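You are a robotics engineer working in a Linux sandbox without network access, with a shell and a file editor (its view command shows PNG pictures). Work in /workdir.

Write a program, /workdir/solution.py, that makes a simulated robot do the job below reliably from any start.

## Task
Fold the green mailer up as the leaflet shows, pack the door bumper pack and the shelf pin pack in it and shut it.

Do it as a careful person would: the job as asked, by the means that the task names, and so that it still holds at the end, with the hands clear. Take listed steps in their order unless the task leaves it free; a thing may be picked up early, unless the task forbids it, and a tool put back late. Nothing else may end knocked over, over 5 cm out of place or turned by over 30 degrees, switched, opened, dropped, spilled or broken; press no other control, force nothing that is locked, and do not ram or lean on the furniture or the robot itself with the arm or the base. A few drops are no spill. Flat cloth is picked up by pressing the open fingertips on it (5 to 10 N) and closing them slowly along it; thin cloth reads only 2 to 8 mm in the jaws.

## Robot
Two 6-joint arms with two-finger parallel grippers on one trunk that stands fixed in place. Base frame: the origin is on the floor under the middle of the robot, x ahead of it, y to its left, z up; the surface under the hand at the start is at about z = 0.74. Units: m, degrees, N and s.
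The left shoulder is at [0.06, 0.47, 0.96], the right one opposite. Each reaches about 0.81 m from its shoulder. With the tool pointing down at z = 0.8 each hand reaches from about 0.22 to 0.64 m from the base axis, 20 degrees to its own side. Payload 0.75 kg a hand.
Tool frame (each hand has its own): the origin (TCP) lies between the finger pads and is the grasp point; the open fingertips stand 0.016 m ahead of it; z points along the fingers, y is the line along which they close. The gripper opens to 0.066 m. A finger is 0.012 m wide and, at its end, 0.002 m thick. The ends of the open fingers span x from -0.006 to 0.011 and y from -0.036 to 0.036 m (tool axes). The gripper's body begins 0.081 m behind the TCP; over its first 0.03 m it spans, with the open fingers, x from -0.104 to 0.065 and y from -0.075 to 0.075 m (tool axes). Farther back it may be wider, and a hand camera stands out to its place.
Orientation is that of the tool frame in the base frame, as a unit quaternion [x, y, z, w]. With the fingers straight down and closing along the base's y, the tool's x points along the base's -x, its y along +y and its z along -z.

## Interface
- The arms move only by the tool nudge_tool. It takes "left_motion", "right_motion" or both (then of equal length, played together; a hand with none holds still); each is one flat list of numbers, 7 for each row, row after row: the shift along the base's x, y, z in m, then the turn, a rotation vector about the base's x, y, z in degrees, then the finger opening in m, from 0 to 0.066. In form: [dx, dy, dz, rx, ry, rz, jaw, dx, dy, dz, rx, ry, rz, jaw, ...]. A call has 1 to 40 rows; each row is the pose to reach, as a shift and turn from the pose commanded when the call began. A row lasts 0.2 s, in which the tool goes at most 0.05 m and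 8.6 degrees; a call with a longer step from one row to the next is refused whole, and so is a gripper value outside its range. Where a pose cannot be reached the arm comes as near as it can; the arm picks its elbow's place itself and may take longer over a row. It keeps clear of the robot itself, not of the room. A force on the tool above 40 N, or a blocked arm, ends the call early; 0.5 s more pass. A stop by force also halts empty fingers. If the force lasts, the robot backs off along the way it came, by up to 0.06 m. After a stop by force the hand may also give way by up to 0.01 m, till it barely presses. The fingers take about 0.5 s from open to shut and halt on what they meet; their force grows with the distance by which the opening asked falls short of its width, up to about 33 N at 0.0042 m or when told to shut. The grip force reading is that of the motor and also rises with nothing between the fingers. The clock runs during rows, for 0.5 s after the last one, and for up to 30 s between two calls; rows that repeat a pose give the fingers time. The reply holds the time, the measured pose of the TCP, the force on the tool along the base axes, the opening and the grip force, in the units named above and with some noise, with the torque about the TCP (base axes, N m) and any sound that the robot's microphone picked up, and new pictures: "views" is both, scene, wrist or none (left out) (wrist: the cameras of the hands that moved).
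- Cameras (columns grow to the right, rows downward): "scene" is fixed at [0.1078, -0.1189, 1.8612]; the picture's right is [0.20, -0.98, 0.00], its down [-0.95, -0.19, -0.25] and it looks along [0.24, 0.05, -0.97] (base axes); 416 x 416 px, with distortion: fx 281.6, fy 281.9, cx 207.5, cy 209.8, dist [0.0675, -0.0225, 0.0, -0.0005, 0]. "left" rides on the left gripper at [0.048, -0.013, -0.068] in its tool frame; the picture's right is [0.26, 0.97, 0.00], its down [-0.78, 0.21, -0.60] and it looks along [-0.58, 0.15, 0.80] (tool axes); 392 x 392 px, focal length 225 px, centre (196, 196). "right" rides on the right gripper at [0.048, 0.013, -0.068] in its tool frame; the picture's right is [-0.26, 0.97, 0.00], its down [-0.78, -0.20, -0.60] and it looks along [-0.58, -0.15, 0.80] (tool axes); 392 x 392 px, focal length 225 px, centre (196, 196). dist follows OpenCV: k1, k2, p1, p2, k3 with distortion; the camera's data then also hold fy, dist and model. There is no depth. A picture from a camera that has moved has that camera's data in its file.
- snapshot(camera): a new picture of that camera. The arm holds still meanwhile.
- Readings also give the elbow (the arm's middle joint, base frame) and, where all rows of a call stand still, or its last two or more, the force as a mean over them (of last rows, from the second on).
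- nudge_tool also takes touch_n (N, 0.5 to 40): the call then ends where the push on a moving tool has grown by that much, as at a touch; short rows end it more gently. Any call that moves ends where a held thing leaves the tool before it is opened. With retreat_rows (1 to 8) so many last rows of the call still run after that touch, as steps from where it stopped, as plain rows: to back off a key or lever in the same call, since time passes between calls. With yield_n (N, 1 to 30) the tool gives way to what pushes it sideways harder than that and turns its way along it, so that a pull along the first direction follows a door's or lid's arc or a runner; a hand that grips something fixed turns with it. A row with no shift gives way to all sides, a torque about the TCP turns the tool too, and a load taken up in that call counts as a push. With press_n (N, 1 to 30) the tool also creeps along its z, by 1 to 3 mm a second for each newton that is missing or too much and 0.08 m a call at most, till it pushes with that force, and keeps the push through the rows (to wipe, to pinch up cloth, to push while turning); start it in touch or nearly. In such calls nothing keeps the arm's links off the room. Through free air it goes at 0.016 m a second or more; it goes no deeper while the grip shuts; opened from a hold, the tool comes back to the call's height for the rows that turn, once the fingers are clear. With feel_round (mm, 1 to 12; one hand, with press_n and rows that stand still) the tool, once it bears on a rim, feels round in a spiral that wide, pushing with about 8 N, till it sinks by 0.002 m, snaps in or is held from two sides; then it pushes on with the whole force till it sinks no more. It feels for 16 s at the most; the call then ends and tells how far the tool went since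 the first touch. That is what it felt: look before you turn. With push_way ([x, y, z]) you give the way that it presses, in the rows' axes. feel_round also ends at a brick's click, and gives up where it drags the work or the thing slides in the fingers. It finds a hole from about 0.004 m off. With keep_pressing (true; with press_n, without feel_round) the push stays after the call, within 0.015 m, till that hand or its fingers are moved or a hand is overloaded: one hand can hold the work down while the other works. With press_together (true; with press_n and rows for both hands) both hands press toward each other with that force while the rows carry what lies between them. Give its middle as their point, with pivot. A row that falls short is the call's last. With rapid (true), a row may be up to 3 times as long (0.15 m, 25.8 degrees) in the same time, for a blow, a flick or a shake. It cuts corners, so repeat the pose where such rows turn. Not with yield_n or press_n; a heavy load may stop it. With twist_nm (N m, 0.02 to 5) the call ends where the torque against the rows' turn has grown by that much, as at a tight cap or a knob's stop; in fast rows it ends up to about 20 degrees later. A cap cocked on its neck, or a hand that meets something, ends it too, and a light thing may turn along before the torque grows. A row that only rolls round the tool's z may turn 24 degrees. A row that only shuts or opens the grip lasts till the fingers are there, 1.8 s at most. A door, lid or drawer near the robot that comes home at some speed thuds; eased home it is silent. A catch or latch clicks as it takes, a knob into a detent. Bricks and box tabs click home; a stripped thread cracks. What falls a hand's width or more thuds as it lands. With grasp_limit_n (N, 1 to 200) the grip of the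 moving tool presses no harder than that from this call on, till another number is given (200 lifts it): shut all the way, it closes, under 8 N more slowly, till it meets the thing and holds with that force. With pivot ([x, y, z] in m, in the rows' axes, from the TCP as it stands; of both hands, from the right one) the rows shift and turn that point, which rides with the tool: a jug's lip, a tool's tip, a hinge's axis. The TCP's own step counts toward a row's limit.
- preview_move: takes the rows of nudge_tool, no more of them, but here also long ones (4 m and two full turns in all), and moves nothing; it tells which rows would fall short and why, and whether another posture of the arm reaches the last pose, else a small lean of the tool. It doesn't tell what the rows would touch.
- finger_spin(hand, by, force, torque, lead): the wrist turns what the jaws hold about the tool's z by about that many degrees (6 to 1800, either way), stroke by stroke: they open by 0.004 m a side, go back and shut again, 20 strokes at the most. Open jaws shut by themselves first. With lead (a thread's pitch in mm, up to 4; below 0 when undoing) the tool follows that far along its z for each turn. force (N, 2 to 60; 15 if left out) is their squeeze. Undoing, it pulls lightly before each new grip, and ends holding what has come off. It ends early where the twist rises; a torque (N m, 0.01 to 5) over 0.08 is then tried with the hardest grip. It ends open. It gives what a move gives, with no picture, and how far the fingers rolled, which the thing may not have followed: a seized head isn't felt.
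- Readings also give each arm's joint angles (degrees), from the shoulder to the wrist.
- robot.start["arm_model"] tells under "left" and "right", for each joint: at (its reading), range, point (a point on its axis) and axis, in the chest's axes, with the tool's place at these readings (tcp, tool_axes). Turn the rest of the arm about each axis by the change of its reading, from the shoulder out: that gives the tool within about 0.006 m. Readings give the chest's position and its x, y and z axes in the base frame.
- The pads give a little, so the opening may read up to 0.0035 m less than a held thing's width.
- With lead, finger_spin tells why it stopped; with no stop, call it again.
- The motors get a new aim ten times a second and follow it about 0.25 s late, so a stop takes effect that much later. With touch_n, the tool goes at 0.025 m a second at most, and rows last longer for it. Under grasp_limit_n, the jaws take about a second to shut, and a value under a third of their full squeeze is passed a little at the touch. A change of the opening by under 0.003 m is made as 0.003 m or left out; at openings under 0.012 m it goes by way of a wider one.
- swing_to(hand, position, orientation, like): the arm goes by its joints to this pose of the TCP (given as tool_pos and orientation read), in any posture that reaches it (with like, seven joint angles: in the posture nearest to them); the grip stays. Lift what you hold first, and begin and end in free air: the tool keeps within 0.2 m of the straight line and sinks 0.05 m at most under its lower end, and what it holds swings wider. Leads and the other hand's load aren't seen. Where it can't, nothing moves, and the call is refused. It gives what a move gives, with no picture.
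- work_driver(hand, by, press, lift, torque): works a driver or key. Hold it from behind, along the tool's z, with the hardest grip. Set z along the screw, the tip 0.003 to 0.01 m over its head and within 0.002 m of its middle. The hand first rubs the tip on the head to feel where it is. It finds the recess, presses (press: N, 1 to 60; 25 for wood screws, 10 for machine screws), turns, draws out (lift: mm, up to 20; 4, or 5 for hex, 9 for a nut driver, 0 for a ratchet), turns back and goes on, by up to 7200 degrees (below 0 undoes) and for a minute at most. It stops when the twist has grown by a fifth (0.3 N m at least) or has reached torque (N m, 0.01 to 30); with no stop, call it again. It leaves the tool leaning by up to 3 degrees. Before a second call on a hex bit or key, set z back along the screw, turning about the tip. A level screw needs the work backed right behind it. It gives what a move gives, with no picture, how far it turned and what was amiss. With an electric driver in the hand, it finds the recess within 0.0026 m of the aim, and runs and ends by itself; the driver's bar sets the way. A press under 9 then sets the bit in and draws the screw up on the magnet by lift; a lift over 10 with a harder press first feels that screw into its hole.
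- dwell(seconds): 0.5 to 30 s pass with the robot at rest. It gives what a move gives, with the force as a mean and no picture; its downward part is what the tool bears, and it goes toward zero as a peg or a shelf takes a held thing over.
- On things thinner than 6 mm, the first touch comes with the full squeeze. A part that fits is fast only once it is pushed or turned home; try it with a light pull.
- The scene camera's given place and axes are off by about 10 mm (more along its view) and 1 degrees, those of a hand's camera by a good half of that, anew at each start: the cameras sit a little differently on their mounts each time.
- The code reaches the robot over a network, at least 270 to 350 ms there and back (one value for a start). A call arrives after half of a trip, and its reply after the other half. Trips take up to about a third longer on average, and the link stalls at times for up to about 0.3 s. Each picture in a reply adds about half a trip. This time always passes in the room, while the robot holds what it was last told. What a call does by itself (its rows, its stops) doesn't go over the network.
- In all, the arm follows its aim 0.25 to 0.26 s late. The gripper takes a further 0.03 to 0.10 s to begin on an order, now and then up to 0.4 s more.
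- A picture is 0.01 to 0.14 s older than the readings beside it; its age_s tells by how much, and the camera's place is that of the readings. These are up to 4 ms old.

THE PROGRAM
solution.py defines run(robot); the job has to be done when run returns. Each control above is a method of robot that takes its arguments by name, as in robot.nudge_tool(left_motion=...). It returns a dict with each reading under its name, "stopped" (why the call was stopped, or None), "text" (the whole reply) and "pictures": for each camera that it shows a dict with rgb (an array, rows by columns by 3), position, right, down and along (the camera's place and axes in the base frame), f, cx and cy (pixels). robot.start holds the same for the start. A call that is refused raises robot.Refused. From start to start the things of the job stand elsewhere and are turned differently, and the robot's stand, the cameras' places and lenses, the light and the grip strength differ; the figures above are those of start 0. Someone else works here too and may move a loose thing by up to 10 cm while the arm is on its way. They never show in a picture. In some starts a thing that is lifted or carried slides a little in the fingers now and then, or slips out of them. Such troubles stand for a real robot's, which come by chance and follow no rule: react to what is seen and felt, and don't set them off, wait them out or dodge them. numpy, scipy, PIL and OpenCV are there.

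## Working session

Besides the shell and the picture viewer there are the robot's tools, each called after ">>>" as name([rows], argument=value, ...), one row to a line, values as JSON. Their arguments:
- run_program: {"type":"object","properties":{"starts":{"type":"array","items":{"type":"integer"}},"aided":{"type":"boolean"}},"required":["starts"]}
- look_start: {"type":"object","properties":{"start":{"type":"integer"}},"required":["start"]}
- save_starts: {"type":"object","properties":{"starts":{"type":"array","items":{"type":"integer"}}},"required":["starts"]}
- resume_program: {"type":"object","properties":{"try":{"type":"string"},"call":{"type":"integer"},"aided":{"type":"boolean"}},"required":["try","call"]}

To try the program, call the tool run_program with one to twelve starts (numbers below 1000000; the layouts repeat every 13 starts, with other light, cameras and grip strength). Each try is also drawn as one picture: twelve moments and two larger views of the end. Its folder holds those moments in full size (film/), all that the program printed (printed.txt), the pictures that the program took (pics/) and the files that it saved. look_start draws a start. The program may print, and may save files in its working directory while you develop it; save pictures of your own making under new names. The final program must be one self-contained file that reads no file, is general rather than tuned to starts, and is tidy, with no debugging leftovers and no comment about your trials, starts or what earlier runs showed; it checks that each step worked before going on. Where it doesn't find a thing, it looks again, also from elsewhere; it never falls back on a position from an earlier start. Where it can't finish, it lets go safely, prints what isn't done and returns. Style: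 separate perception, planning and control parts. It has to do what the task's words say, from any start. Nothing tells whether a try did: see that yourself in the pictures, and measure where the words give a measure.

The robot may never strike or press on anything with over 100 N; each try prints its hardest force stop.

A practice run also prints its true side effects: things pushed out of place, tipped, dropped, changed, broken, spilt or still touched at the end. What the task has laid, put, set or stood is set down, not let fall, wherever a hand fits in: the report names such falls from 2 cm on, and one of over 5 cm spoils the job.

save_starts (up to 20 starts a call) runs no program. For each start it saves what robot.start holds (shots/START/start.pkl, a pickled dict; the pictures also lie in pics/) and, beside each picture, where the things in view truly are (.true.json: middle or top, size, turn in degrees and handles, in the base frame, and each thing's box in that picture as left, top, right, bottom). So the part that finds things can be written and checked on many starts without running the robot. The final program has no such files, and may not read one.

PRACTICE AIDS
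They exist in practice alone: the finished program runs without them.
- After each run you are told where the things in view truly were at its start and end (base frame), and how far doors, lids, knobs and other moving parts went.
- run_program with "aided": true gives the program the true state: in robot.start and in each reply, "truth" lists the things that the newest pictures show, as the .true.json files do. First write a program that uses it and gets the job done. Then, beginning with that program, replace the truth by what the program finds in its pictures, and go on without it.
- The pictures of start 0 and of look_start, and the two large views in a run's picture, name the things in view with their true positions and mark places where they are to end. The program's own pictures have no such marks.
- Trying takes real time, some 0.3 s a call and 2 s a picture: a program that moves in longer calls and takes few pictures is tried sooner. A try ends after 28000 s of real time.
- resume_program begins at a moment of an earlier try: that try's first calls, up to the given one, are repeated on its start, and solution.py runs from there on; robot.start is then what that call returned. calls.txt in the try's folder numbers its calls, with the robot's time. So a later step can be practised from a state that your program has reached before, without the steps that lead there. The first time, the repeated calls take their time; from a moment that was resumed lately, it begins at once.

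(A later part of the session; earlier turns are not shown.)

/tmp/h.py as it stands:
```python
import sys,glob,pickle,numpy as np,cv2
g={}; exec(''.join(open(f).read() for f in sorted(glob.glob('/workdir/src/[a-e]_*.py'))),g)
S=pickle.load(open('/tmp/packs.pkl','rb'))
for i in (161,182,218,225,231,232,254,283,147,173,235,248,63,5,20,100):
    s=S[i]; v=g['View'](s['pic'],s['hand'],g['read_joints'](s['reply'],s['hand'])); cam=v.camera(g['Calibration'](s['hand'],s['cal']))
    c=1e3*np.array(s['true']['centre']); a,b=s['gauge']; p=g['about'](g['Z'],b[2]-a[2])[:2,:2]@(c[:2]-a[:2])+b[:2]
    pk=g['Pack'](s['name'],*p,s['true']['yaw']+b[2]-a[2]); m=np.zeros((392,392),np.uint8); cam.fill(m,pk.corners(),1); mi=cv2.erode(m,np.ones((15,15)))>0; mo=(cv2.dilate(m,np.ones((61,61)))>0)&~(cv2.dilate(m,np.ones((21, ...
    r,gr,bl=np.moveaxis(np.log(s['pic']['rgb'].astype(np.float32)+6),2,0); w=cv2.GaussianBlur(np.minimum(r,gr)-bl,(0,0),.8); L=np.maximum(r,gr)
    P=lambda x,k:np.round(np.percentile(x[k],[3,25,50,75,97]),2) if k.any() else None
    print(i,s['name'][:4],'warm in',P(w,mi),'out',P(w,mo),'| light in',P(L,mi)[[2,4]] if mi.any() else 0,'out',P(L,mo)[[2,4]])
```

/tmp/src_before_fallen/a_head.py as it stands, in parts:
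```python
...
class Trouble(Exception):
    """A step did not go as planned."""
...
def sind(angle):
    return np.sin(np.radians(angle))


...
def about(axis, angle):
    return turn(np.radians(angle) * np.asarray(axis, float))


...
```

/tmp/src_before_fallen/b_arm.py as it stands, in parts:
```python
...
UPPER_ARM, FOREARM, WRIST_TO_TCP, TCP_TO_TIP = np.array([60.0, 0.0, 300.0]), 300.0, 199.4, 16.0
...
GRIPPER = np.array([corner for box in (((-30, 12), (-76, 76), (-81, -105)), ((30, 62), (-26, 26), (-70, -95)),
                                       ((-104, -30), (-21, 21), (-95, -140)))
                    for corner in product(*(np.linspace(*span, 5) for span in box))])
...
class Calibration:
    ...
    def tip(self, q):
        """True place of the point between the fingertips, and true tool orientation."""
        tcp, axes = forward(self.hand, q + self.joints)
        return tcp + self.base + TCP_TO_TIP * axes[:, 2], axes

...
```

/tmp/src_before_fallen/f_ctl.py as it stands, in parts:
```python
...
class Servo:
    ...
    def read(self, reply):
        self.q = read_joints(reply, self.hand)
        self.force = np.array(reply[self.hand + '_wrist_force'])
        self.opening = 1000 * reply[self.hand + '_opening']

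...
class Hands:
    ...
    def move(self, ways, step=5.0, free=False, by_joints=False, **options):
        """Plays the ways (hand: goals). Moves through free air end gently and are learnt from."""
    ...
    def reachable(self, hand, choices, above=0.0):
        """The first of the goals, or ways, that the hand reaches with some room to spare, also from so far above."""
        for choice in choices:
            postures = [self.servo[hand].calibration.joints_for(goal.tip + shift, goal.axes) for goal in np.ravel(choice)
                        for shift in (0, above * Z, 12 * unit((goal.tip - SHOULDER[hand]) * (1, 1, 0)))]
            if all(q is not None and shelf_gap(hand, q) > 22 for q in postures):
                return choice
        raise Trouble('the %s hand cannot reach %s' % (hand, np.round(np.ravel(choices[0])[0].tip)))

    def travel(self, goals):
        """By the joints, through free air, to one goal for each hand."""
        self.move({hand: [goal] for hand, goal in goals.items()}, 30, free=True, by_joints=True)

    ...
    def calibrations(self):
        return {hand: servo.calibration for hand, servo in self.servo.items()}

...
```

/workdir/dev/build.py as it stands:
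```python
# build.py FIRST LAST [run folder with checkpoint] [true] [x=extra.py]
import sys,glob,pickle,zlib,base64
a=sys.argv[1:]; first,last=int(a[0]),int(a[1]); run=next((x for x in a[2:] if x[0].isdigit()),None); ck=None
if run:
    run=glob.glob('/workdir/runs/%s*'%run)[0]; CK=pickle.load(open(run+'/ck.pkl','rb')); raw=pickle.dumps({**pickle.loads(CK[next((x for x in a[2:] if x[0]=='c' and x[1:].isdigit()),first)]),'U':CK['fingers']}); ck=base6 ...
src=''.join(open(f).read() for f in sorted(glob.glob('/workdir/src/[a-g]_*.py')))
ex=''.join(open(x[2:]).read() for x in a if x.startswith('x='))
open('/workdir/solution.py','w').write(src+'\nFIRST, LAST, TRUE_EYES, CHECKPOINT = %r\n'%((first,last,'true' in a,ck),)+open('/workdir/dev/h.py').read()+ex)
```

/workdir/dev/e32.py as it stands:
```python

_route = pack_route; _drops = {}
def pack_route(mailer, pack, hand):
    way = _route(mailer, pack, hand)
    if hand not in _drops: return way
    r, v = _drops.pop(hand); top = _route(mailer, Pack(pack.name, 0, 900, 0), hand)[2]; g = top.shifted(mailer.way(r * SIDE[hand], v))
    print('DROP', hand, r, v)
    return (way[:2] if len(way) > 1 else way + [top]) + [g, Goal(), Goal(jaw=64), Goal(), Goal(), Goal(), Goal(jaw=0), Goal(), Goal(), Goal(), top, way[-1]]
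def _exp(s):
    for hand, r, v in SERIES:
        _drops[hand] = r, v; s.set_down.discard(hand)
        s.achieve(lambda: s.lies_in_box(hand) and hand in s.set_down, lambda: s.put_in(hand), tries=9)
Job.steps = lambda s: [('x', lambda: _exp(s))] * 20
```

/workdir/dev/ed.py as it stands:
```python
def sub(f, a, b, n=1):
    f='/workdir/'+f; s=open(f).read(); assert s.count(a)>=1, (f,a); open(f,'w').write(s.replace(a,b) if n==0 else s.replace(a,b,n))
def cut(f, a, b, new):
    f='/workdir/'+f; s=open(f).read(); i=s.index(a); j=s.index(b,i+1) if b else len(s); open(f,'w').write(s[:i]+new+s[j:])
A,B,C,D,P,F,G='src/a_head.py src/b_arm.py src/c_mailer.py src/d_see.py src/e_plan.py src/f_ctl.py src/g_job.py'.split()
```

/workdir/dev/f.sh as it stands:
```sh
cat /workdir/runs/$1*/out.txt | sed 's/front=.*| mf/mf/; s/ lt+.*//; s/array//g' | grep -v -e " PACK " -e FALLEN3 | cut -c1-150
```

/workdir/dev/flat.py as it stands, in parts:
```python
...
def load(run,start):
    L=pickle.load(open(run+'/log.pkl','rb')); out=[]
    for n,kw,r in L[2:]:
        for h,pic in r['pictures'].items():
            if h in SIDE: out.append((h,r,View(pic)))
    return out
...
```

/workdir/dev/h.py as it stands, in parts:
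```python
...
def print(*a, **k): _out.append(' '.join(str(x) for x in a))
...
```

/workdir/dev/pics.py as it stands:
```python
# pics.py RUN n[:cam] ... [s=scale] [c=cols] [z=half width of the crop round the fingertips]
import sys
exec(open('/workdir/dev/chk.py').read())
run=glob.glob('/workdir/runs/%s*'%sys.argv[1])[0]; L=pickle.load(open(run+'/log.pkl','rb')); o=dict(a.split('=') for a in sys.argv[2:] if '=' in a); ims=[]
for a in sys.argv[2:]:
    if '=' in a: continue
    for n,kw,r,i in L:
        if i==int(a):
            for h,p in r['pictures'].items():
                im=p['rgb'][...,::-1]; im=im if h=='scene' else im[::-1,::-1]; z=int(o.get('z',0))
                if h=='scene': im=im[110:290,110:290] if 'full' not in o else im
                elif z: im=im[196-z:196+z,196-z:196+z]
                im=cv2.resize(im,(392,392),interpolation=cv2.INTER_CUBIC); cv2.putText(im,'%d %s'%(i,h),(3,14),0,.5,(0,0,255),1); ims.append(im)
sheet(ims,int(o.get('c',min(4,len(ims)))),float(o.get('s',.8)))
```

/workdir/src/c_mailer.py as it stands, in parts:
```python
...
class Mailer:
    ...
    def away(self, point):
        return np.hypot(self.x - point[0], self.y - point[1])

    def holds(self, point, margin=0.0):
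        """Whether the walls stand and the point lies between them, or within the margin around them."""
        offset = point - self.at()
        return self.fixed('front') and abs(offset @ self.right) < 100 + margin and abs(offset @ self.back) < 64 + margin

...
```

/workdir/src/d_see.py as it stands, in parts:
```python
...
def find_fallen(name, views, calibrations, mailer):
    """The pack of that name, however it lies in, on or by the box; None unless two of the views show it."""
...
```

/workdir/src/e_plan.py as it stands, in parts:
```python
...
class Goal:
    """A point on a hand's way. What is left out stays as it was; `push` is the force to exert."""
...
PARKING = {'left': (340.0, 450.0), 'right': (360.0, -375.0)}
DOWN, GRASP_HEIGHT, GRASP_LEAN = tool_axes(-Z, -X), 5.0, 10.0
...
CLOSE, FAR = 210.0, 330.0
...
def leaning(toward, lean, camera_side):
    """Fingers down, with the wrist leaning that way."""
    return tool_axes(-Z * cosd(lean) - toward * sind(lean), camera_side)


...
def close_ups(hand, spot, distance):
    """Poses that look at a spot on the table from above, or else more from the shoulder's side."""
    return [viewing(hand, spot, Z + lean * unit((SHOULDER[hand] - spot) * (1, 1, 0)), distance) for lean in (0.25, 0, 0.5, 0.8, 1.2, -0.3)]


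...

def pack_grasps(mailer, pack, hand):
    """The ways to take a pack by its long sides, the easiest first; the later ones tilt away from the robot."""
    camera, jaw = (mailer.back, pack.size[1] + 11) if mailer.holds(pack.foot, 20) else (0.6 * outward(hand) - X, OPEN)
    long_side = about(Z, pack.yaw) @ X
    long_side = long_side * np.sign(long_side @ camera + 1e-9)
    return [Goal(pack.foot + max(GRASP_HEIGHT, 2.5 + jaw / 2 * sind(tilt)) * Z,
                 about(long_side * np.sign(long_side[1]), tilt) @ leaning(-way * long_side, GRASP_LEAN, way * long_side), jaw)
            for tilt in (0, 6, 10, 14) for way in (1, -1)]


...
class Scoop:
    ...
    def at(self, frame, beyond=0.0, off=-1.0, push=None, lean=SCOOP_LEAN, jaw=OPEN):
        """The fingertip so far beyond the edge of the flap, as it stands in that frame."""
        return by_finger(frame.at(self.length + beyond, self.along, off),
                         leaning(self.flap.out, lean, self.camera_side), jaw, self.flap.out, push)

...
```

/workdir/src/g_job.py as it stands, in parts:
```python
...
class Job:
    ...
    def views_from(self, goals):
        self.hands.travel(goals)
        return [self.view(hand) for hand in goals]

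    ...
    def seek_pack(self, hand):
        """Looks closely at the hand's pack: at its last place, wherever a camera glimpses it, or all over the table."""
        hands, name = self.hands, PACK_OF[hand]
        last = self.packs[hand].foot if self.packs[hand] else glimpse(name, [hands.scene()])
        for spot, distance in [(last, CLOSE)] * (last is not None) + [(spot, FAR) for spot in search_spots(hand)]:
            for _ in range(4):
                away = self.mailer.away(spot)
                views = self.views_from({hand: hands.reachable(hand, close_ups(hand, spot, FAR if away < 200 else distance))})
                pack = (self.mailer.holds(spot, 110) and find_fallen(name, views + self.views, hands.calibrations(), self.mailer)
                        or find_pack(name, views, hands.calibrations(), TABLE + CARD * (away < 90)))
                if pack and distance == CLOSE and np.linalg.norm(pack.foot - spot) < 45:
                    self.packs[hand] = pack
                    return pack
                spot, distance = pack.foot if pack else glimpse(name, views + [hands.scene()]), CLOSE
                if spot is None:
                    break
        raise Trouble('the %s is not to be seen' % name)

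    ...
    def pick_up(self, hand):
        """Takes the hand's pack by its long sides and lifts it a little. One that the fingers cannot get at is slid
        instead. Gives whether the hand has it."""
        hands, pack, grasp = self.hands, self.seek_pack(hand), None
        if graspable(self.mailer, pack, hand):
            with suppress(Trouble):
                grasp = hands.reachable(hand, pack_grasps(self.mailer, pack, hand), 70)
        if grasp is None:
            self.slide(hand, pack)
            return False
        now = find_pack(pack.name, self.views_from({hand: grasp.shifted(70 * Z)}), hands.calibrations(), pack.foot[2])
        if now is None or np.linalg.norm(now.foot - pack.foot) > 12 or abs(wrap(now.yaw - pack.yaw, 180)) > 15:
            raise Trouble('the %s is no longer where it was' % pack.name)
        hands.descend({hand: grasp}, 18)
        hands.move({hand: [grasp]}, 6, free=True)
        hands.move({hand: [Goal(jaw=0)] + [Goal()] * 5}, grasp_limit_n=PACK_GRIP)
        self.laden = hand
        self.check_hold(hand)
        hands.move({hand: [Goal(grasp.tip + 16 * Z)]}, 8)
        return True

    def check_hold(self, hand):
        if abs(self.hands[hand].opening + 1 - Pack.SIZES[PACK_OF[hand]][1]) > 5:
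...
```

```bash
cd /workdir; python3 dev/o.py 074 n=400 w=170 | awk '$1>=655 && $1<=770' | cut -c1-170; python3 - <<'E'
import pickle,glob,numpy as np
L=pickle.load(open(glob.glob('runs/074*')[0]+'/log.pkl','rb'))
for n,kw,r,i in L:
    if 721<=i<=742 and n=='nudge_tool':
        T={t['name']:t for t in r.get('truth') or []}
        print(i,np.round(1e3*np.array(r['left_tool_pos'])),r['left_wrist_force'],r['left_opening'],r['left_joint angles'],r.get('heard'),r['stopped'],len(kw.get('left_motion',[]))//7)
E
```

```text
667 S2 @353 -8 -83.8 | mf0.15 e-0.2 -0.6 -0.2
667 FALLEN2 shelf true [-199 1 34] 0 179 seen [-186, 0, 9], 0, 'top', array([-186, 0, 18])
669 FALLEN3 shelf true [-199 1 34] 0 179 seen [-185, -0, 9], 0, 'top', array([-185, -0, 18])
671 PACK shelf true [333 190 774] 6.0 179 seen [333, 176], 7)
685 S2 @351 -14 -83.5 | mf0.16 e-0.2 -0.7 -0.2
685 FALLEN2 shelf true [-40 10 12] -180 180 seen [-40, 9, 12], 0, 'top', array([-40, 9, 21])
685 FALLEN2 shelf true [-40 10 12] -180 180 seen [-40, 9, 12], 0, 'top', array([-40, 9, 21])
687 FALLEN3 shelf true [-40 10 12] -180 180 seen [-40, 8, 12], 0, 'top', array([-40, 8, 21])
689 PACK shelf true [356 27 752] -174.0 180 seen [354, 28], 6)
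707 S2 @351 -15 -83.4 | mf0.15 e-0.3 -0.6 -0.3
707 FALLEN2 shelf true [-141 0 9] -184 0 seen [-143, -2, 9], 0, 'top', array([-143, -2, 18])
709 FALLEN3 shelf true [-141 0 9] -184 0 seen [-142, -1, 9], 0, 'top', array([-142, -1, 18])
718 S2 @351 -15 -83.4 | mf0.15 e-0.5 -0.7 -0.3
718 FALLEN2 shelf true [-173 68 9] -184 0 seen [-175, 65, 9], 0, 'top', array([-175, 65, 18])
720 FALLEN3 shelf true [-173 68 9] -184 0 seen [-175, 66, 9], 0, 'top', array([-175, 66, 18])
722 PACK shelf true [398 164 749] -177.0 0 seen [396, 166], 3)
744 S2 @345 -93 -84.2 lid=-27 tuck=68 | mf0.15 e-0.5 -0.3 -0.1
747 S2 @344 -93 -84.3 | mf0.22 e-0.9 -0.2 -0.2
747 FALLEN2 shelf true [-114 19 23] -1 90 seen None
757 S2 @353 -8 -86.1 | mf0.16 e-0.6 -0.2 -0.2
759 FALLEN3 shelf true [-113 12 23] -1 90 seen [-105, 12, 9], 0, 'top', array([-105, 12, 18])
761 FALLEN3 shelf true [-113 12 23] -1 90 seen [-115, 8, 30], 78, 'top', array([-108, -24, 59])
770 S2 @353 -8 -86.0 | mf0.16 e-0.6 -0.3 -0.2
770 FALLEN2 shelf true [-113 12 23] -1 90 seen None
721 [402. 161. 829.] [-2.6, 2.9, 0.2] 0.0658 [40.0, 34.1, 0.0, 85.5, 5.4, 65.7, 38.3] None None 15
723 [402. 160. 795.] [0.5, -0.2, 0.3] 0.0658 [40.1, 37.7, 0.0, 86.4, 5.7, 61.3, 37.4] None None 4
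724 [401. 160. 777.] [0.5, 0.2, 1.4] 0.0658 [40.1, 39.6, 0.0, 86.8, 5.9, 59.0, 37.1] None None 5
725 [401. 159. 760.] [-2.3, 1.3, 0.7] 0.0658 [40.1, 41.7, 0.0, 86.6, 6.1, 57.1, 37.1] None None 6
726 [402. 158. 761.] [-2.4, 3.0, 1.9] 0.0446 [40.2, 41.8, 0.0, 86.4, 6.2, 57.1, 37.2] None None 6
727 [400. 161. 773.] [3.3, -2.3, -3.7] 0.0442 [40.0, 40.0, 0.0, 86.9, 6.0, 58.8, 37.3] None None 2
728 [321. 172. 785.] [2.9, -2.5, -2.2] 0.0442 [53.5, 23.9, 0.0, 116.2, -16.8, 33.3, -110.0] None None 36
729 [346.  10. 841.] [-1.5, 3.0, 0.0] 0.0442 [62.0, 40.9, 0.0, 70.9, -12.0, 62.7, -109.0] None None 15
730 [348.  10. 772.] [-0.6, -1.3, 6.1] 0.0278 [61.9, 47.4, 0.0, 73.1, -13.4, 54.2, -107.5] None stopped in row 7 (left hand): the held thing left the tool; the commanded pose is now the measured one 7
731 [346.   8. 773.] [-1.3, 2.6, 0.5] 0.0269 [62.1, 47.3, 0.0, 72.9, -13.0, 54.0, -107.2] None None 4
732 [346.   6. 773.] [-0.6, 0.0, 0.1] 0.0259 [62.1, 47.4, 0.0, 72.7, -12.9, 53.8, -107.3] None None 3
733 [347.   7. 773.] [-0.9, 1.8, 0.3] 0.0659 [62.1, 47.4, 0.0, 72.7, -13.1, 53.8, -107.2] None None 3
734 [336.   9. 841.] [1.6, 0.0, -1.7] 0.0659 [63.1, 40.1, 0.0, 72.4, -12.1, 62.2, -108.2] None None 9
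735 [334.   9. 867.] [-0.1, -0.2, -2.4] 0.0659 [63.3, 38.0, 0.0, 71.0, -11.8, 65.7, -108.8] None None 6
736 [334.   8. 907.] [0.9, -1.7, -0.8] 0.0659 [63.4, 35.9, 0.0, 66.9, -11.6, 71.9, -109.6] None None 7
737 [335.   9. 947.] [0.1, -2.2, -1.8] 0.0659 [63.2, 34.4, 0.0, 61.7, -11.2, 78.6, -111.2] None None 7
738 [335.   9. 948.] [0.6, -1.3, -1.0] 0.0659 [63.2, 34.3, 0.0, 61.7, -11.2, 78.6, -111.2] None None 0
739 [336.   9. 948.] [0.0, -1.1, -1.6] 0.0659 [63.2, 34.3, 0.0, 61.6, -11.2, 78.7, -111.2] None None 0
740 [335.   8. 949.] [1.8, -0.4, -2.2] 0.0659 [63.2, 34.2, 0.0, 61.6, -11.2, 78.7, -111.2] None None 0
741 [ 266.  114. 1012.] [1.7, -2.6, 0.0] 0.0659 [56.5, -4.4, 0.0, 108.4, 9.2, 51.4, 26.8] None None 40
742 [ 256.  132. 1014.] [1.8, -2.1, 0.4] 0.0659 [55.3, -10.1, 0.0, 115.2, 12.4, 47.5, 47.4] None None 8
```

```bash
cd /workdir; python3 - <<'E'
import pickle,glob,numpy as np
from scipy.spatial.transform import Rotation as R
L=pickle.load(open(glob.glob('runs/074*')[0]+'/log.pkl','rb'))
for n,kw,r,i in L:
    if 708<=i<=716 and n=='nudge_tool':
        T={t['name']:t for t in r.get('truth') or []}
        A=R.from_quat(r['left_orientation']).as_matrix()
        print(i,np.round(1e3*np.array(r['left_tool_pos'])+16*A[:,2]),np.round(A[:,2],2),np.round(A[:,0],2),r['left_wrist_force'],r['left_opening'],r.get('heard'),r['stopped'],len(kw.get('left_motion',[]))//7)
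    if i in (707,709,718,720): print(i,[(t['name'],t['centre'],t['yaw']) for t in r['truth'] if 'shelf' in t['name']])
E
python3 dev/pics.py 074 706 709 717 720
```

```text
707 [('shelf pin pack', [0.335, 0.125, 0.749], -177.0)]
708 [319. 174. 963.] [-0.12 -0.26 -0.96] [-0.99  0.06  0.11] [-1.5, 2.2, -1.0] 0.0658 None None 18
709 [('shelf pin pack', [0.335, 0.125, 0.749], -177.0)]
710 [335. 120. 858.] [ 0.03 -0.34 -0.94] [-1.    0.05 -0.04] [0.5, -0.1, 1.2] 0.0 None None 14
711 [334. 120. 781.] [ 0.03 -0.35 -0.94] [-1.    0.05 -0.05] [0.3, 0.4, 1.3] 0.0 None None 6
712 [335. 120. 765.] [ 0.03 -0.34 -0.94] [-1.    0.05 -0.05] [-1.6, 1.4, 1.8] 0.0 None None 5
713 [334. 121. 757.] [ 0.03 -0.35 -0.94] [-1.    0.05 -0.05] [0.4, -1.4, 1.1] 0.0 None None 5
714 [336. 238. 752.] [ 0.01 -0.32 -0.95] [-1.    0.05 -0.03] [2.5, -0.7, -2.1] 0.0 None None 16
715 [339. 232. 858.] [ 0.03 -0.34 -0.94] [-1.    0.04 -0.05] [-0.9, -0.7, -2.4] 0.0 None None 9
716 [258. 126. 999.] [ 0.14 -0.46 -0.88] [-0.99 -0.01 -0.15] [0.1, -0.2, -2.0] 0.0658 None None 18
718 [('shelf pin pack', [0.398, 0.164, 0.749], -177.0)]
720 [('shelf pin pack', [0.398, 0.164, 0.749], -177.0)]
```

View /workdir/v/m.png

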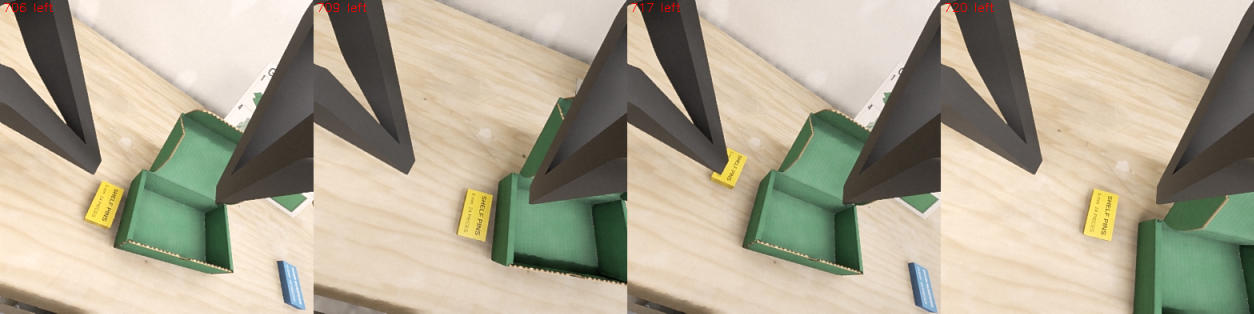

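```bash
cd /workdir; cp -r src /tmp/src_ctx17; python3 - <<'E'
exec(open('/workdir/dev/ed.py').read())
sub(P,'''def pack_grasps(mailer, pack, hand):
    """The ways to take a pack by its long sides, the easiest first; the later ones tilt away from the robot."""
''','''def by_box(mailer, pack):
    """Whether the pack lies outside the box, but so near that a hand which turns there would sweep through the lid."""
    return mailer.holds(pack.foot, 170) and not mailer.holds(pack.foot, 20)


def meets_lid(mailer, goal):
    """Whether the gripper's body would stand where the open lid and its wings are."""
    body = goal.tip + (GRIPPER - TCP_TO_TIP * Z) @ goal.axes.T - mailer.at()
    return ((np.abs(body @ mailer.right) < 106) & (np.abs(body @ mailer.back - 80) < 60)).any()


def pack_grasps(mailer, pack, hand):
    """The ways to take a pack by its long sides, the easiest first; the later ones tilt away from the robot."""
''')
sub(P,'''    return [Goal(pack.foot + max(GRASP_HEIGHT, 2.5 + jaw / 2 * sind(tilt)) * Z,
                 about(long_side * np.sign(long_side[1]), tilt) @ leaning(-way * long_side, GRASP_LEAN, way * long_side), jaw)
            for tilt in (0, 6, 10, 14) for way in (1, -1)]
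''','''    grasps = [Goal(pack.foot + max(GRASP_HEIGHT, 2.5 + jaw / 2 * sind(tilt)) * Z,
                   about(long_side * np.sign(long_side[1]), tilt) @ leaning(-way * long_side, GRASP_LEAN, way * long_side), jaw)
              for tilt in (0, 6, 10, 14) for way in (1, -1)]
    return [grasp for grasp in grasps if not (by_box(mailer, pack) and meets_lid(mailer, grasp))]
''')
sub(F,'''        raise Trouble('the %s hand cannot reach %s' % (hand, np.round(np.ravel(choices[0])[0].tip)))''','''        raise Trouble('the %s hand reaches none of its %d choices' % (hand, len(choices)))''')
sub(G,'''        hands.move({hand: [Goal(grasp.tip + 16 * Z)]}, 8)
        return True''','''        hands.move({hand: [Goal(grasp.tip + 16 * Z)]}, 8)
        if by_box(self.mailer, pack):
            hands.travel({hand: Goal(np.r_[PARKING[hand], grasp.tip[2] + 16])})
        return True''')
sub(G,'''                away = self.mailer.away(spot)
                views = self.views_from({hand: hands.reachable(hand, close_ups(hand, spot, FAR if away < 200 else distance))})
                pack = (self.mailer.holds(spot, 110) and find_fallen(name, views + self.views, hands.calibrations(), self.mailer)
''','''                away, near_box = self.mailer.away(spot), self.mailer.holds(spot, 110)
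                poses = close_ups(hand, spot, FAR if away < 200 else distance)
                views = [view for first in (3, 0)[not near_box:] for view in self.views_from({hand: hands.reachable(hand, poses[first:])})]
                pack = (near_box and find_fallen(name, views + self.views, hands.calibrations(), self.mailer)
''')
E
cat dev/evf.py; python3 dev/pics.py 074 756 757 759 761
```

```text
# evf.py RUNS: find_fallen on the overview pairs of step 11
import sys,glob,pickle,re,time,numpy as np
from multiprocessing import Pool
exec(open('/workdir/dev/chk.py').read())
def one(d):
    import io,contextlib; o=io.StringIO()
    with contextlib.redirect_stdout(o):
        L={n:(k,kw,r) for k,kw,r,n in pickle.load(open(d+'/log.pkl','rb'))}; CK=pickle.load(open(d+'/ck.pkl','rb')); looks=pickle.load(open(d+'/looks.pkl','rb'))
        if 11 not in CK: return ''
        a=pickle.loads(CK[11])['n']; b=pickle.loads(CK[12])['n'] if 12 in CK else 9999; g=pickle.loads(CK[11])['X']['gauge']
        for k in looks:
            if not(a<k['n']<=b and k['nv']==2): continue
            V=[];T={}
            for n,q in zip((k['n']-1,k['n']),k['q']):
                h=L[n][1]['camera']; v=View(L[n][2]['pictures'][h],h,q); v.clear*=CK['fingers'][h]; V.append(v); T.update({t['name']:t for t in L[n][2]['truth']})
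            m=Mailer(*k['true']); cal={h:Calibration(h,c) for h,c in k['cal'].items()}
            for name in Pack.SIZES:
                if name not in T: continue
                c=1e3*np.array(T[name]['centre']); c[:2]+=np.array(g[1][:2])-g[0][:2]
                if not m.holds(c,110): continue
                t=time.time(); p=find_fallen(name,V,cal,m)
                print(d.split('/')[-1][:11],k['n'],name[:5],'true',np.array([m.right,m.back,Z])@(c-m.at()),T[name]['yaw'],T[name].get('tilt'),'| err',p and (p.corners().mean(0)-c,round(p.yaw),round(np.degrees(np.arccos(abs(p.axes[2,2])))),m.way(1)@(p.top()-m.at())//1,(p.top()[2]-740)//1),'%.1fs'%(time.time()-t))
    return re.sub(r'   fallen (.*)\n(.*)',r'\2 \1',o.getvalue())
if __name__=='__main__':
    cv2.setNumThreads(1)
    for s in Pool(2).imap(one,[d for r in sys.argv[1:] for d in sorted(glob.glob('/workdir/runs/%s*'%r))]): print(s,end='')
```

View /workdir/v/m.png

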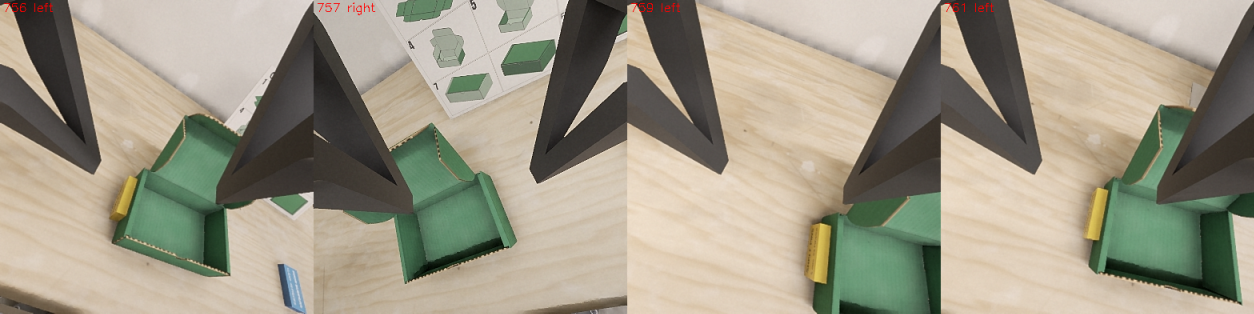

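```bash
cd /workdir
cat > /tmp/drops.py <<'E'

SERIES = [('left', None, None)] + [('left', r, v) for r, v in ((76,0),(100,20))] + [('right', r, v) for r, v in ((40,0),(52,0),(60,0),(68,0),(80,0),(15,-20))]
E
sed -i 's/_drops\[hand\] = r, v; s.set_down.discard(hand)/_drops.update({hand: (r, v)} if r is not None else {}); s.set_down.discard(hand)/' dev/e32.py
python3 dev/build.py 0 12; python3 dev/dry.py 7 q=1 | tail -20; python3 dev/build.py 11 11 074 c757 x=/tmp/drops.py x=dev/e32.py
```

```text
   5 survey>views_from  :: r/LEAFLET 19
   41 place_blank>bring_to>drag  :: r/elbowHI 5
   125 ears>push_ears  :: r/LEAFLET 19
   126 ears>push_ears  :: r/HULL 10 r/LEAFLET 16 r/elbow5 18
   275 pack>put_in>pick_up  :: r/LEAFLET 22
dry 302 calls 1221 s
resume 074_start67 call 757
```

>>> resume_program(try="074_start67", call=757, aided=true)

```text
start 67: the program ran to its end; ended at 2240 s after 11 calls; force stops 3, the hardest at 54 N; side effects: spares pins was dropped, not set down; shelf pin pack was let fall 12 cm into its place; picture: runs/075_start67/film.png
truly, at the start (base frame, m): green mailer middle [0.391, 0.169, 0.741], turned -59.0 degrees; door bumper pack middle [0.458, -0.232, 0.749], turned -157.0 degrees; green mailer inside top [0.394, 0.171, 0.743], turned -59.0 degrees; shelf pin pack middle [0.522, 0.496, 0.749], turned 164.0 degrees; green mailer left back ear middle [0.404, 0.328, 0.741], turned to 0.0 degrees (shut 90.0, open 0.0); green mailer left outer wall middle [0.321, 0.284, 0.741], turned to 0.0 degrees (shut 90.0, open 0.0); green mailer left wall top middle [0.302, 0.314, 0.741], turned to 0.0 degrees (shut 90.0, open 0.0); green mailer left inner wall middle [0.285, 0.343, 0.741], turned to 0.0 degrees (shut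 90.0, open 0.0); green mailer left lid wing middle [0.493, 0.367, 0.741], turned to 0.0 degrees (shut 90.0, open 0.0); green mailer back wall middle [0.473, 0.219, 0.741], turned to -0.0 degrees (shut 90.0, open 0.0); green mailer lid middle [0.553, 0.268, 0.741], turned to -0.0 degrees (shut 90.0, open 0.0); green mailer left front ear middle [0.243, 0.229, 0.741], turned to -0.0 degrees (shut 90.0, open 0.0); green mailer right front ear middle [0.378, 0.01, 0.741], turned to -0.0 degrees (shut 90.0, open 0.0); green mailer front wall middle [0.31, 0.119, 0.741], turned to 0.0 degrees (shut 90.0, open 0.0); green mailer tuck flap middle [0.63, 0.315, 0.741], turned to -0.0 degrees (shut 90.0, open 0.0); green mailer right back ear middle [0.538, 0.108, 0.741], turned to 0.0 degrees (shut 90.0, open 0.0)
truly, at the end (base frame, m): green mailer middle [0.292, 0.089, 0.741], turned -126.0 degrees; door bumper pack middle [0.351, -0.377, 0.749], turned 179.0 degrees; green mailer inside top [0.295, 0.086, 0.743], turned -126.0 degrees; shelf pin pack middle [0.255, 0.027, 0.752], turned -36.0 degrees; green mailer left wall top middle [0.351, 0.17, 0.805], turned to 83.7 degrees (shut 90.0, open 0.0); green mailer left outer wall middle [0.353, 0.172, 0.773], turned to 89.6 degrees (shut 90.0, open 0.0); green mailer left inner wall middle [0.349, 0.166, 0.774], turned to 95.6 degrees (shut 90.0, open 0.0); green mailer tuck flap middle [0.443, -0.022, 0.858], turned to 75.0 degrees (shut 90.0, open 0.0); green mailer right lid wing middle [0.336, -0.057, 0.84], turned to 91.6 degrees (shut 90.0, open 0.0); green mailer left lid wing middle [0.444, 0.091, 0.84], turned to 91.8 degrees (shut 90.0, open 0.0); green mailer front wall middle [0.241, 0.127, 0.773], turned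 to 90.1 degrees (shut 90.0, open 0.0); green mailer lid middle [0.393, 0.015, 0.817], turned to -78.7 degrees (shut 90.0, open 0.0); green mailer back wall middle [0.343, 0.051, 0.773], turned to 90.4 degrees (shut 90.0, open 0.0); green mailer right wall top middle [0.233, 0.008, 0.805], turned to 83.0 degrees (shut 90.0, open 0.0); mailer leaflet middle [0.683, -0.276, 0.873], turned -93.0 degrees; green mailer right outer wall middle [0.231, 0.005, 0.773], turned to 89.6 degrees (shut 90.0, open 0.0)
truly, parts that move: green mailer left back ear turns from 90 (shut) to 0 (open) degrees: 0 at the start, 0 to 0 on the way, 0 at the end; green mailer left outer wall turns from 90 (shut) to 0 (open) degrees: 0 at the start, 0 to 89.7 on the way, 89.6 at the end; green mailer left wall top turns from 90 (shut) to 0 (open) degrees: 0 at the start, 0 to 83.7 on the way, 83.7 at the end; green mailer left inner wall turns from 90 (shut) to 0 (open) degrees: 0 at the start, 0 to 98.1 on the way, 95.6 at the end; green mailer left lid wing turns from 90 (shut) to 0 (open) degrees: 0 at the start, 0 to 113.4 on the way, 91.8 at the end; green mailer back wall turns from 90 (shut) to 0 (open) degrees: -0 at the start, -0 to 91.2 on the way, 90.4 at the end; green mailer lid turns from 90 (shut) to 0 (open) degrees: -0 at the start, -128.5 to -0 on the way, -78.7 at the end; green mailer left front ear turns from 90 (shut) to 0 (open) degrees: -0 at the start, -0 to 89.6 on the way, 89.6 at the end
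```

```bash
cd /workdir; cat runs/075*/out.txt | cut -c1-220; tail -15 runs/075*/calls.txt; cat runs/075*/printed.txt | head
```

```text
== step 11 x call 757 t 2226
757 FALLEN0 shelf true [-113.   12.   23.] -1 90 seen None
Backing off, as a move was refused: row 1 steps farther than a row can; nothing moved
1329, in _play < 1944, in g < 67, in call < 53, in _answer < 2007, in run < 2030, in <lambda> < 2029, in _exp < 1370, in achieve < 1420, in look < 1391, in views_from < 1239, in travel < 1223, in move < 1302, in _follow 
748 2206.1 s nudge_tool
749 2207.9 s nudge_tool
750 2209.8 s nudge_tool
751 2211.4 s nudge_tool
752 2214.5 s nudge_tool
753 2216.5 s nudge_tool
754 2219.0 s nudge_tool
755 2224.9 s nudge_tool
756 2225.2 s snapshot
757 2225.7 s snapshot
758 2231.6 s nudge_tool
759 2231.9 s snapshot
760 2235.6 s nudge_tool
761 2237.1 s nudge_tool
762 2239.7 s nudge_tool
```

View /workdir/runs/075_start67/film.png

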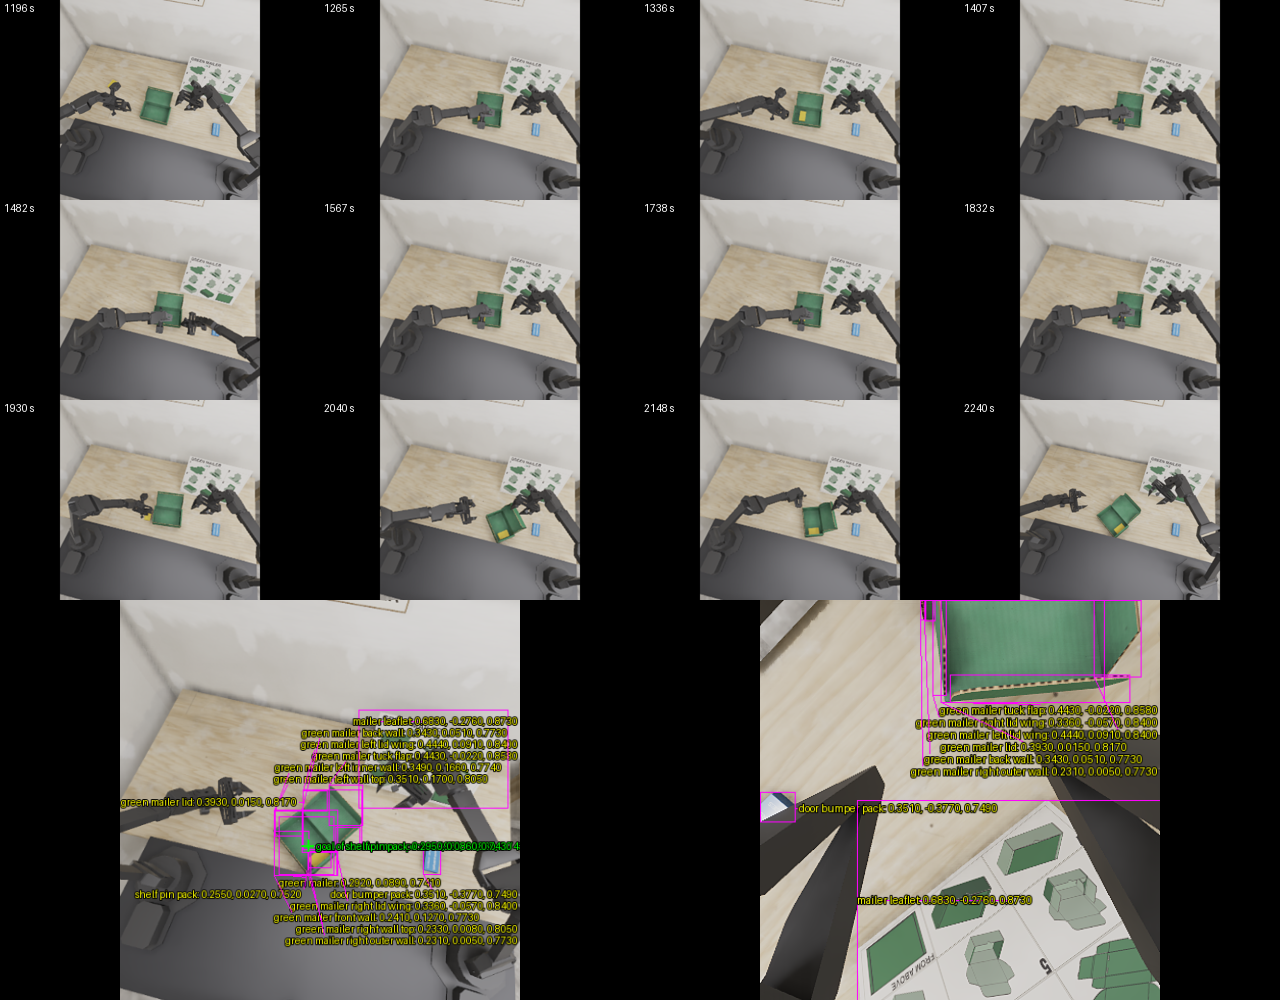

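```bash
cd /workdir
cat > /tmp/drops.py <<'E'

SERIES = [('left', r, v) for r, v in ((72,0),(80,0),(105,20))] + [('right', r, v) for r, v in ((40,0),(54,0),(64,0),(74,0),(84,0),(15,-20))]
E
python3 dev/build.py 11 11 063_start67 x=/tmp/drops.py x=dev/e32.py
```

```text
resume 063_start67 call 382
```

>>> resume_program(try="063_start67", call=382, aided=true)

```text
start 67: the program ran to its end; ended at 2873 s after 562 calls; force stops 0; side effects: spares bumpers was dropped, not set down; door bumper pack was let fall 8 cm into its place; picture: runs/076_start67/film.png
truly, at the start (base frame, m): green mailer middle [0.391, 0.169, 0.741], turned -59.0 degrees; door bumper pack middle [0.458, -0.232, 0.749], turned -157.0 degrees; green mailer inside top [0.394, 0.171, 0.743], turned -59.0 degrees; shelf pin pack middle [0.522, 0.496, 0.749], turned 164.0 degrees; green mailer left back ear middle [0.404, 0.328, 0.741], turned to 0.0 degrees (shut 90.0, open 0.0); green mailer left outer wall middle [0.321, 0.284, 0.741], turned to 0.0 degrees (shut 90.0, open 0.0); green mailer left wall top middle [0.302, 0.314, 0.741], turned to 0.0 degrees (shut 90.0, open 0.0); green mailer left inner wall middle [0.285, 0.343, 0.741], turned to 0.0 degrees (shut 90.0, open 0.0); green mailer left lid wing middle [0.493, 0.367, 0.741], turned to 0.0 degrees (shut 90.0, open 0.0); green mailer back wall middle [0.473, 0.219, 0.741], turned to -0.0 degrees (shut 90.0, open 0.0); green mailer lid middle [0.553, 0.268, 0.741], turned to -0.0 degrees (shut 90.0, open 0.0); green mailer left front ear middle [0.243, 0.229, 0.741], turned to -0.0 degrees (shut 90.0, open 0.0); green mailer right front ear middle [0.378, 0.01, 0.741], turned to -0.0 degrees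 (shut 90.0, open 0.0); green mailer front wall middle [0.31, 0.119, 0.741], turned to 0.0 degrees (shut 90.0, open 0.0); green mailer tuck flap middle [0.63, 0.315, 0.741], turned to -0.0 degrees (shut 90.0, open 0.0); green mailer right back ear middle [0.538, 0.108, 0.741], turned to 0.0 degrees (shut 90.0, open 0.0)
truly, at the end (base frame, m): green mailer middle [0.353, -0.012, 0.741], turned -84.0 degrees; door bumper pack middle [0.359, -0.046, 0.752], turned 5.0 degrees; green mailer inside top [0.357, -0.011, 0.743], turned -84.0 degrees; shelf pin pack middle [0.356, 0.024, 0.752], turned 6.0 degrees; green mailer right lid wing middle [0.443, -0.094, 0.87], turned to 92.2 degrees (shut 90.0, open 0.0); green mailer left lid wing middle [0.425, 0.087, 0.87], turned to 91.8 degrees (shut 90.0, open 0.0); green mailer tuck flap middle [0.471, 0.0, 0.93], turned to 70.4 degrees (shut 90.0, open 0.0); green mailer left wall top middle [0.343, 0.088, 0.805], turned to 81.2 degrees (shut 90.0, open 0.0); green mailer right wall top middle [0.363, -0.111, 0.805], turned to 83.3 degrees (shut 90.0, open 0.0); green mailer left front ear middle [0.308, 0.085, 0.772], turned to 89.6 degrees (shut 90.0, open 0.0); green mailer left outer wall middle [0.343, 0.091, 0.773], turned to 89.6 degrees (shut 90.0, open 0.0); green mailer left inner wall middle [0.343, 0.084, 0.775], turned to 98.1 degrees (shut 90.0, open 0.0); green mailer lid middle [0.452, -0.002, 0.856], turned to -34.6 degrees (shut 90.0, open 0.0); green mailer right outer wall middle [0.363, -0.115, 0.773], turned to 89.6 degrees (shut 90.0, open 0.0); green mailer right inner wall middle [0.362, -0.108, 0.774], turned to 96.0 degrees (shut 90.0, open 0.0); green mailer front wall middle [0.289, -0.018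, 0.773], turned to 89.9 degrees (shut 90.0, open 0.0)
truly, parts that move: green mailer left back ear turns from 90 (shut) to 0 (open) degrees: 0 at the start, 0 to 89.6 on the way, 89.6 at the end; green mailer left outer wall turns from 90 (shut) to 0 (open) degrees: 0 at the start, 0 to 90.1 on the way, 89.6 at the end; green mailer left wall top turns from 90 (shut) to 0 (open) degrees: 0 at the start, 0 to 81.2 on the way, 81.2 at the end; green mailer left inner wall turns from 90 (shut) to 0 (open) degrees: 0 at the start, 0 to 98.1 on the way, 98.1 at the end; green mailer left lid wing turns from 90 (shut) to 0 (open) degrees: 0 at the start, 0 to 91.9 on the way, 91.8 at the end; green mailer back wall turns from 90 (shut) to 0 (open) degrees: -0 at the start, -0 to 89.8 on the way, 89.8 at the end; green mailer lid turns from 90 (shut) to 0 (open) degrees: -0 at the start, -36 to -0 on the way, -34.6 at the end; green mailer left front ear turns from 90 (shut) to 0 (open) degrees: -0 at the start, -0 to 89.7 on the way, 89.6 at the end
```

```bash
cd /workdir; sh dev/f.sh 076 | grep -v ' S2 @35[0-9] -[0-9]\+ -8[3-6]' | uniq | cut -c1-140 | head -120
```

```text
== step 11 x call 382 t 1197
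DROP left 72 0
Backing off, as the shelf pin pack is not between the fingers
415 FALLEN2 shelf true [-432.  208.    9.] 135 0 seen (([-425.,  203.,    9.]), 0, 'top', ([-425.,  203.,   18.]))
435 FALLEN2 shelf true [-33.   9.  12.] -1 0 seen (([-34.,   9.,  12.]), 0, 'top', ([-34.,   9.,  21.]))
439 FALLEN4 shelf true [-33.   9.  12.] -1 0 seen (([-34.,   8.,  12.]), 0, 'top', ([-34.,   8.,  21.]))
DROP left 80 0
Backing off, as the shelf pin pack is not between the fingers
459 FALLEN2 shelf true [-153.   -4.    9.] 1 180 seen (([-155.,   -6.,    9.]), 0, 'top', ([-155.,   -6.,   18.]))
463 FALLEN4 shelf true [-153.   -4.    9.] 1 180 seen (([-154.,   -6.,    9.]), 0, 'top', ([-154.,   -6.,   18.]))
472 FALLEN2 shelf true [-263.   11.    9.] 1 180 seen (([-265.,    7.,    9.]), 0, 'top', ([-265.,    7.,   18.]))
491 FALLEN2 shelf true [-33.   8.  12.] -180 180 seen (([-33.,   8.,  12.]), 0, 'top', ([-33.,   8.,  21.]))
495 FALLEN4 shelf true [-33.   8.  12.] -180 180 seen (([-33.,   7.,  12.]), 0, 'top', ([-33.,   7.,  21.]))
DROP left 105 20
Backing off, as the shelf pin pack is not between the fingers
515 FALLEN2 shelf true [-144.   16.    9.] -181 180 seen (([-146.,   14.,    9.]), 0, 'top', ([-146.,   14.,   18.]))
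519 FALLEN4 shelf true [-144.   16.    9.] -181 180 seen (([-145.,   14.,    9.]), 0, 'top', ([-145.,   14.,   18.]))
528 FALLEN2 shelf true [-255.   25.    9.] -181 180 seen (([-258.,   21.,    9.]), 0, 'top', ([-258.,   21.,   18.]))
547 FALLEN2 shelf true [-34.   8.  21.] 0 179 seen (([-35.,   7.,  12.]), 0, 'top', ([-35.,   7.,  21.]))
DROP right 40 0
Backing off, as the door bumper pack is not between the fingers
568 FALLEN2 door  true [ 26. -13.  12.] -3 180 seen (([ 25., -13.,  12.]), 0, 'top', ([ 25., -13.,  21.]))
572 FALLEN4 door  true [ 26. -13.  12.] -3 180 seen (([ 25., -14.,  12.]), 0, 'top', ([ 25., -14.,  21.]))
585 FALLEN2 door  true [29. -0. 12.] -3 180 seen (([29., -1., 12.]), 0, 'top', ([29., -1., 21.]))
589 FALLEN4 door  true [29. -0. 12.] -3 180 seen (([28., -1., 12.]), 0, 'top', ([28., -1., 21.]))
604 FALLEN2 door  true [36.  5. 12.] -1 180 seen (([36.,  5., 12.]), 0, 'top', ([36.,  5., 21.]))
608 FALLEN4 door  true [36.  5. 12.] -1 180 seen (([35.,  5., 12.]), 0, 'top', ([35.,  5., 21.]))
DROP right 54 0
Backing off, as the door bumper pack is not between the fingers
627 FALLEN2 door  true [ 45. -12.  12.] 1 0 seen (([ 45., -12.,  12.]), 0, 'top', ([ 45., -12.,  21.]))
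631 FALLEN4 door  true [ 45. -12.  12.] 1 0 seen (([ 44., -13.,  12.]), 0, 'top', ([ 44., -13.,  21.]))
644 FALLEN2 door  true [34.  2. 12.] 1 0 seen (([34.,  2., 12.]), 0, 'top', ([34.,  2., 21.]))
648 FALLEN4 door  true [34.  2. 12.] 1 0 seen (([33.,  2., 12.]), 0, 'top', ([33.,  2., 21.]))
663 FALLEN2 door  true [35.  5. 12.] -1 0 seen (([34.,  5., 12.]), 0, 'top', ([34.,  5., 21.]))
667 FALLEN4 door  true [35.  5. 12.] -1 0 seen (([34.,  6., 12.]), 0, 'top', ([34.,  6., 21.]))
DROP right 64 0
Backing off, as the door bumper pack is not between the fingers
686 FALLEN2 door  true [ 81. -10.  28.] 0 90 seen (([75., -9., 35.]), 62, 'top', ([85., 33., 63.]))
690 FALLEN4 door  true [ 81. -10.  28.] 0 90 seen (([ 76., -11.,  36.]), 67, 'top', ([ 88., -52.,  65.]))
700 FALLEN2 door  true [ 81. -10.  28.] 0 90 seen (([76., -8., 37.]), 65, 'top', ([88., 32., 67.]))
704 FALLEN4 door  true [ 81. -10.  28.] 0 90 seen (([ 80., -11.,  33.]), 88, 'top', ([81., -9., 58.]))
714 FALLEN2 door  true [47. -9. 12.] -1 180 seen (([ 46., -10.,  12.]), 0, 'top', ([ 46., -10.,  21.]))
718 FALLEN4 door  true [47. -9. 12.] -1 180 seen (([ 46., -10.,  12.]), 0, 'top', ([ 46., -10.,  21.]))
731 FALLEN2 door  true [35.  4. 12.] -1 180 seen (([34.,  3., 12.]), 0, 'top', ([34.,  3., 21.]))
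735 FALLEN4 door  true [35.  4. 12.] -1 180 seen (([34.,  4., 12.]), 0, 'top', ([34.,  4., 21.]))
750 FALLEN2 door  true [36.  3. 12.] -1 180 seen (([36.,  3., 12.]), 0, 'top', ([36.,  3., 21.]))
754 FALLEN4 door  true [36.  3. 12.] -1 180 seen (([35.,  3., 12.]), 0, 'top', ([35.,  3., 21.]))
DROP right 74 0
Backing off, as the door bumper pack is not between the fingers
773 FALLEN2 door  true [147. -13.   9.] -6 0 seen (([146., -11.,   9.]), 0, 'top', ([146., -11.,  18.]))
777 FALLEN4 door  true [147. -13.   9.] -6 0 seen (([146., -12.,   9.]), 0, 'top', ([146., -12.,  18.]))
786 FALLEN2 door  true [258. -22.   9.] -7 0 seen (([257., -21.,   9.]), 0, 'top', ([257., -21.,  18.]))
804 FALLEN2 door  true [36.  6. 12.] -181 0 seen (([35.,  6., 12.]), 0, 'top', ([35.,  6., 21.]))
808 FALLEN4 door  true [36.  6. 12.] -181 0 seen (([35.,  6., 12.]), 0, 'top', ([35.,  6., 21.]))
DROP right 84 0
Backing off, as the door bumper pack is not between the fingers
827 FALLEN2 door  true [125. -11.  25.] -181 90 seen (([121.,  -9.,  28.]), 71, 'top', ([129., -10.,  52.]))
831 FALLEN4 door  true [125. -11.  25.] -181 90 seen (([125., -10.,  27.]), 87, 'top', ([123., -10.,  52.]))
840 FALLEN2 door  true [146. -13.   9.] 170 180 seen (([144., -12.,   9.]), 0, 'top', ([144., -12.,  18.]))
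844 FALLEN4 door  true [146. -13.   9.] 170 180 seen (([145., -12.,   9.]), 0, 'top', ([145., -12.,  18.]))
853 FALLEN2 door  true [256. -23.   9.] 170 180 seen (([255., -23.,   9.]), 0, 'top', ([255., -23.,  18.]))
871 FALLEN2 door  true [36.  7. 12.] -1 180 seen (([35.,  7., 12.]), 0, 'top', ([35.,  7., 21.]))
875 FALLEN4 door  true [36.  7. 12.] -1 180 seen (([35.,  7., 12.]), 0, 'top', ([35.,  7., 21.]))
DROP right 15 -20
Backing off, as the door bumper pack is not between the fingers
894 FALLEN2 door  true [ 49. -27.  42.] 0 134 seen (([ 49., -28.,  42.]), 45, 'top', ([ 49., -54.,  80.]))
898 FALLEN4 door  true [ 49. -27.  42.] 0 134 seen (([ 49., -27.,  42.]), 45, 'top', ([ 49., -53.,  80.]))
908 FALLEN2 door  true [ 50. -16.  12.] -1 180 seen (([ 49., -15.,  12.]), 0, 'top', ([ 49., -15.,  21.]))
912 FALLEN4 door  true [ 50. -16.  12.] -1 180 seen (([ 49., -15.,  12.]), 0, 'top', ([ 49., -15.,  21.]))
925 FALLEN2 door  true [35.  1. 12.] -1 180 seen (([35.,  1., 12.]), 0, 'top', ([35.,  1., 21.]))
929 FALLEN4 door  true [35.  1. 12.] -1 180 seen (([34.,  1., 12.]), 0, 'top', ([34.,  1., 21.]))
944 FALLEN2 door  true [36.  3. 12.] -1 180 seen (([35.,  3., 12.]), 0, 'top', ([35.,  3., 21.]))
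== end call 944 t 2872
```

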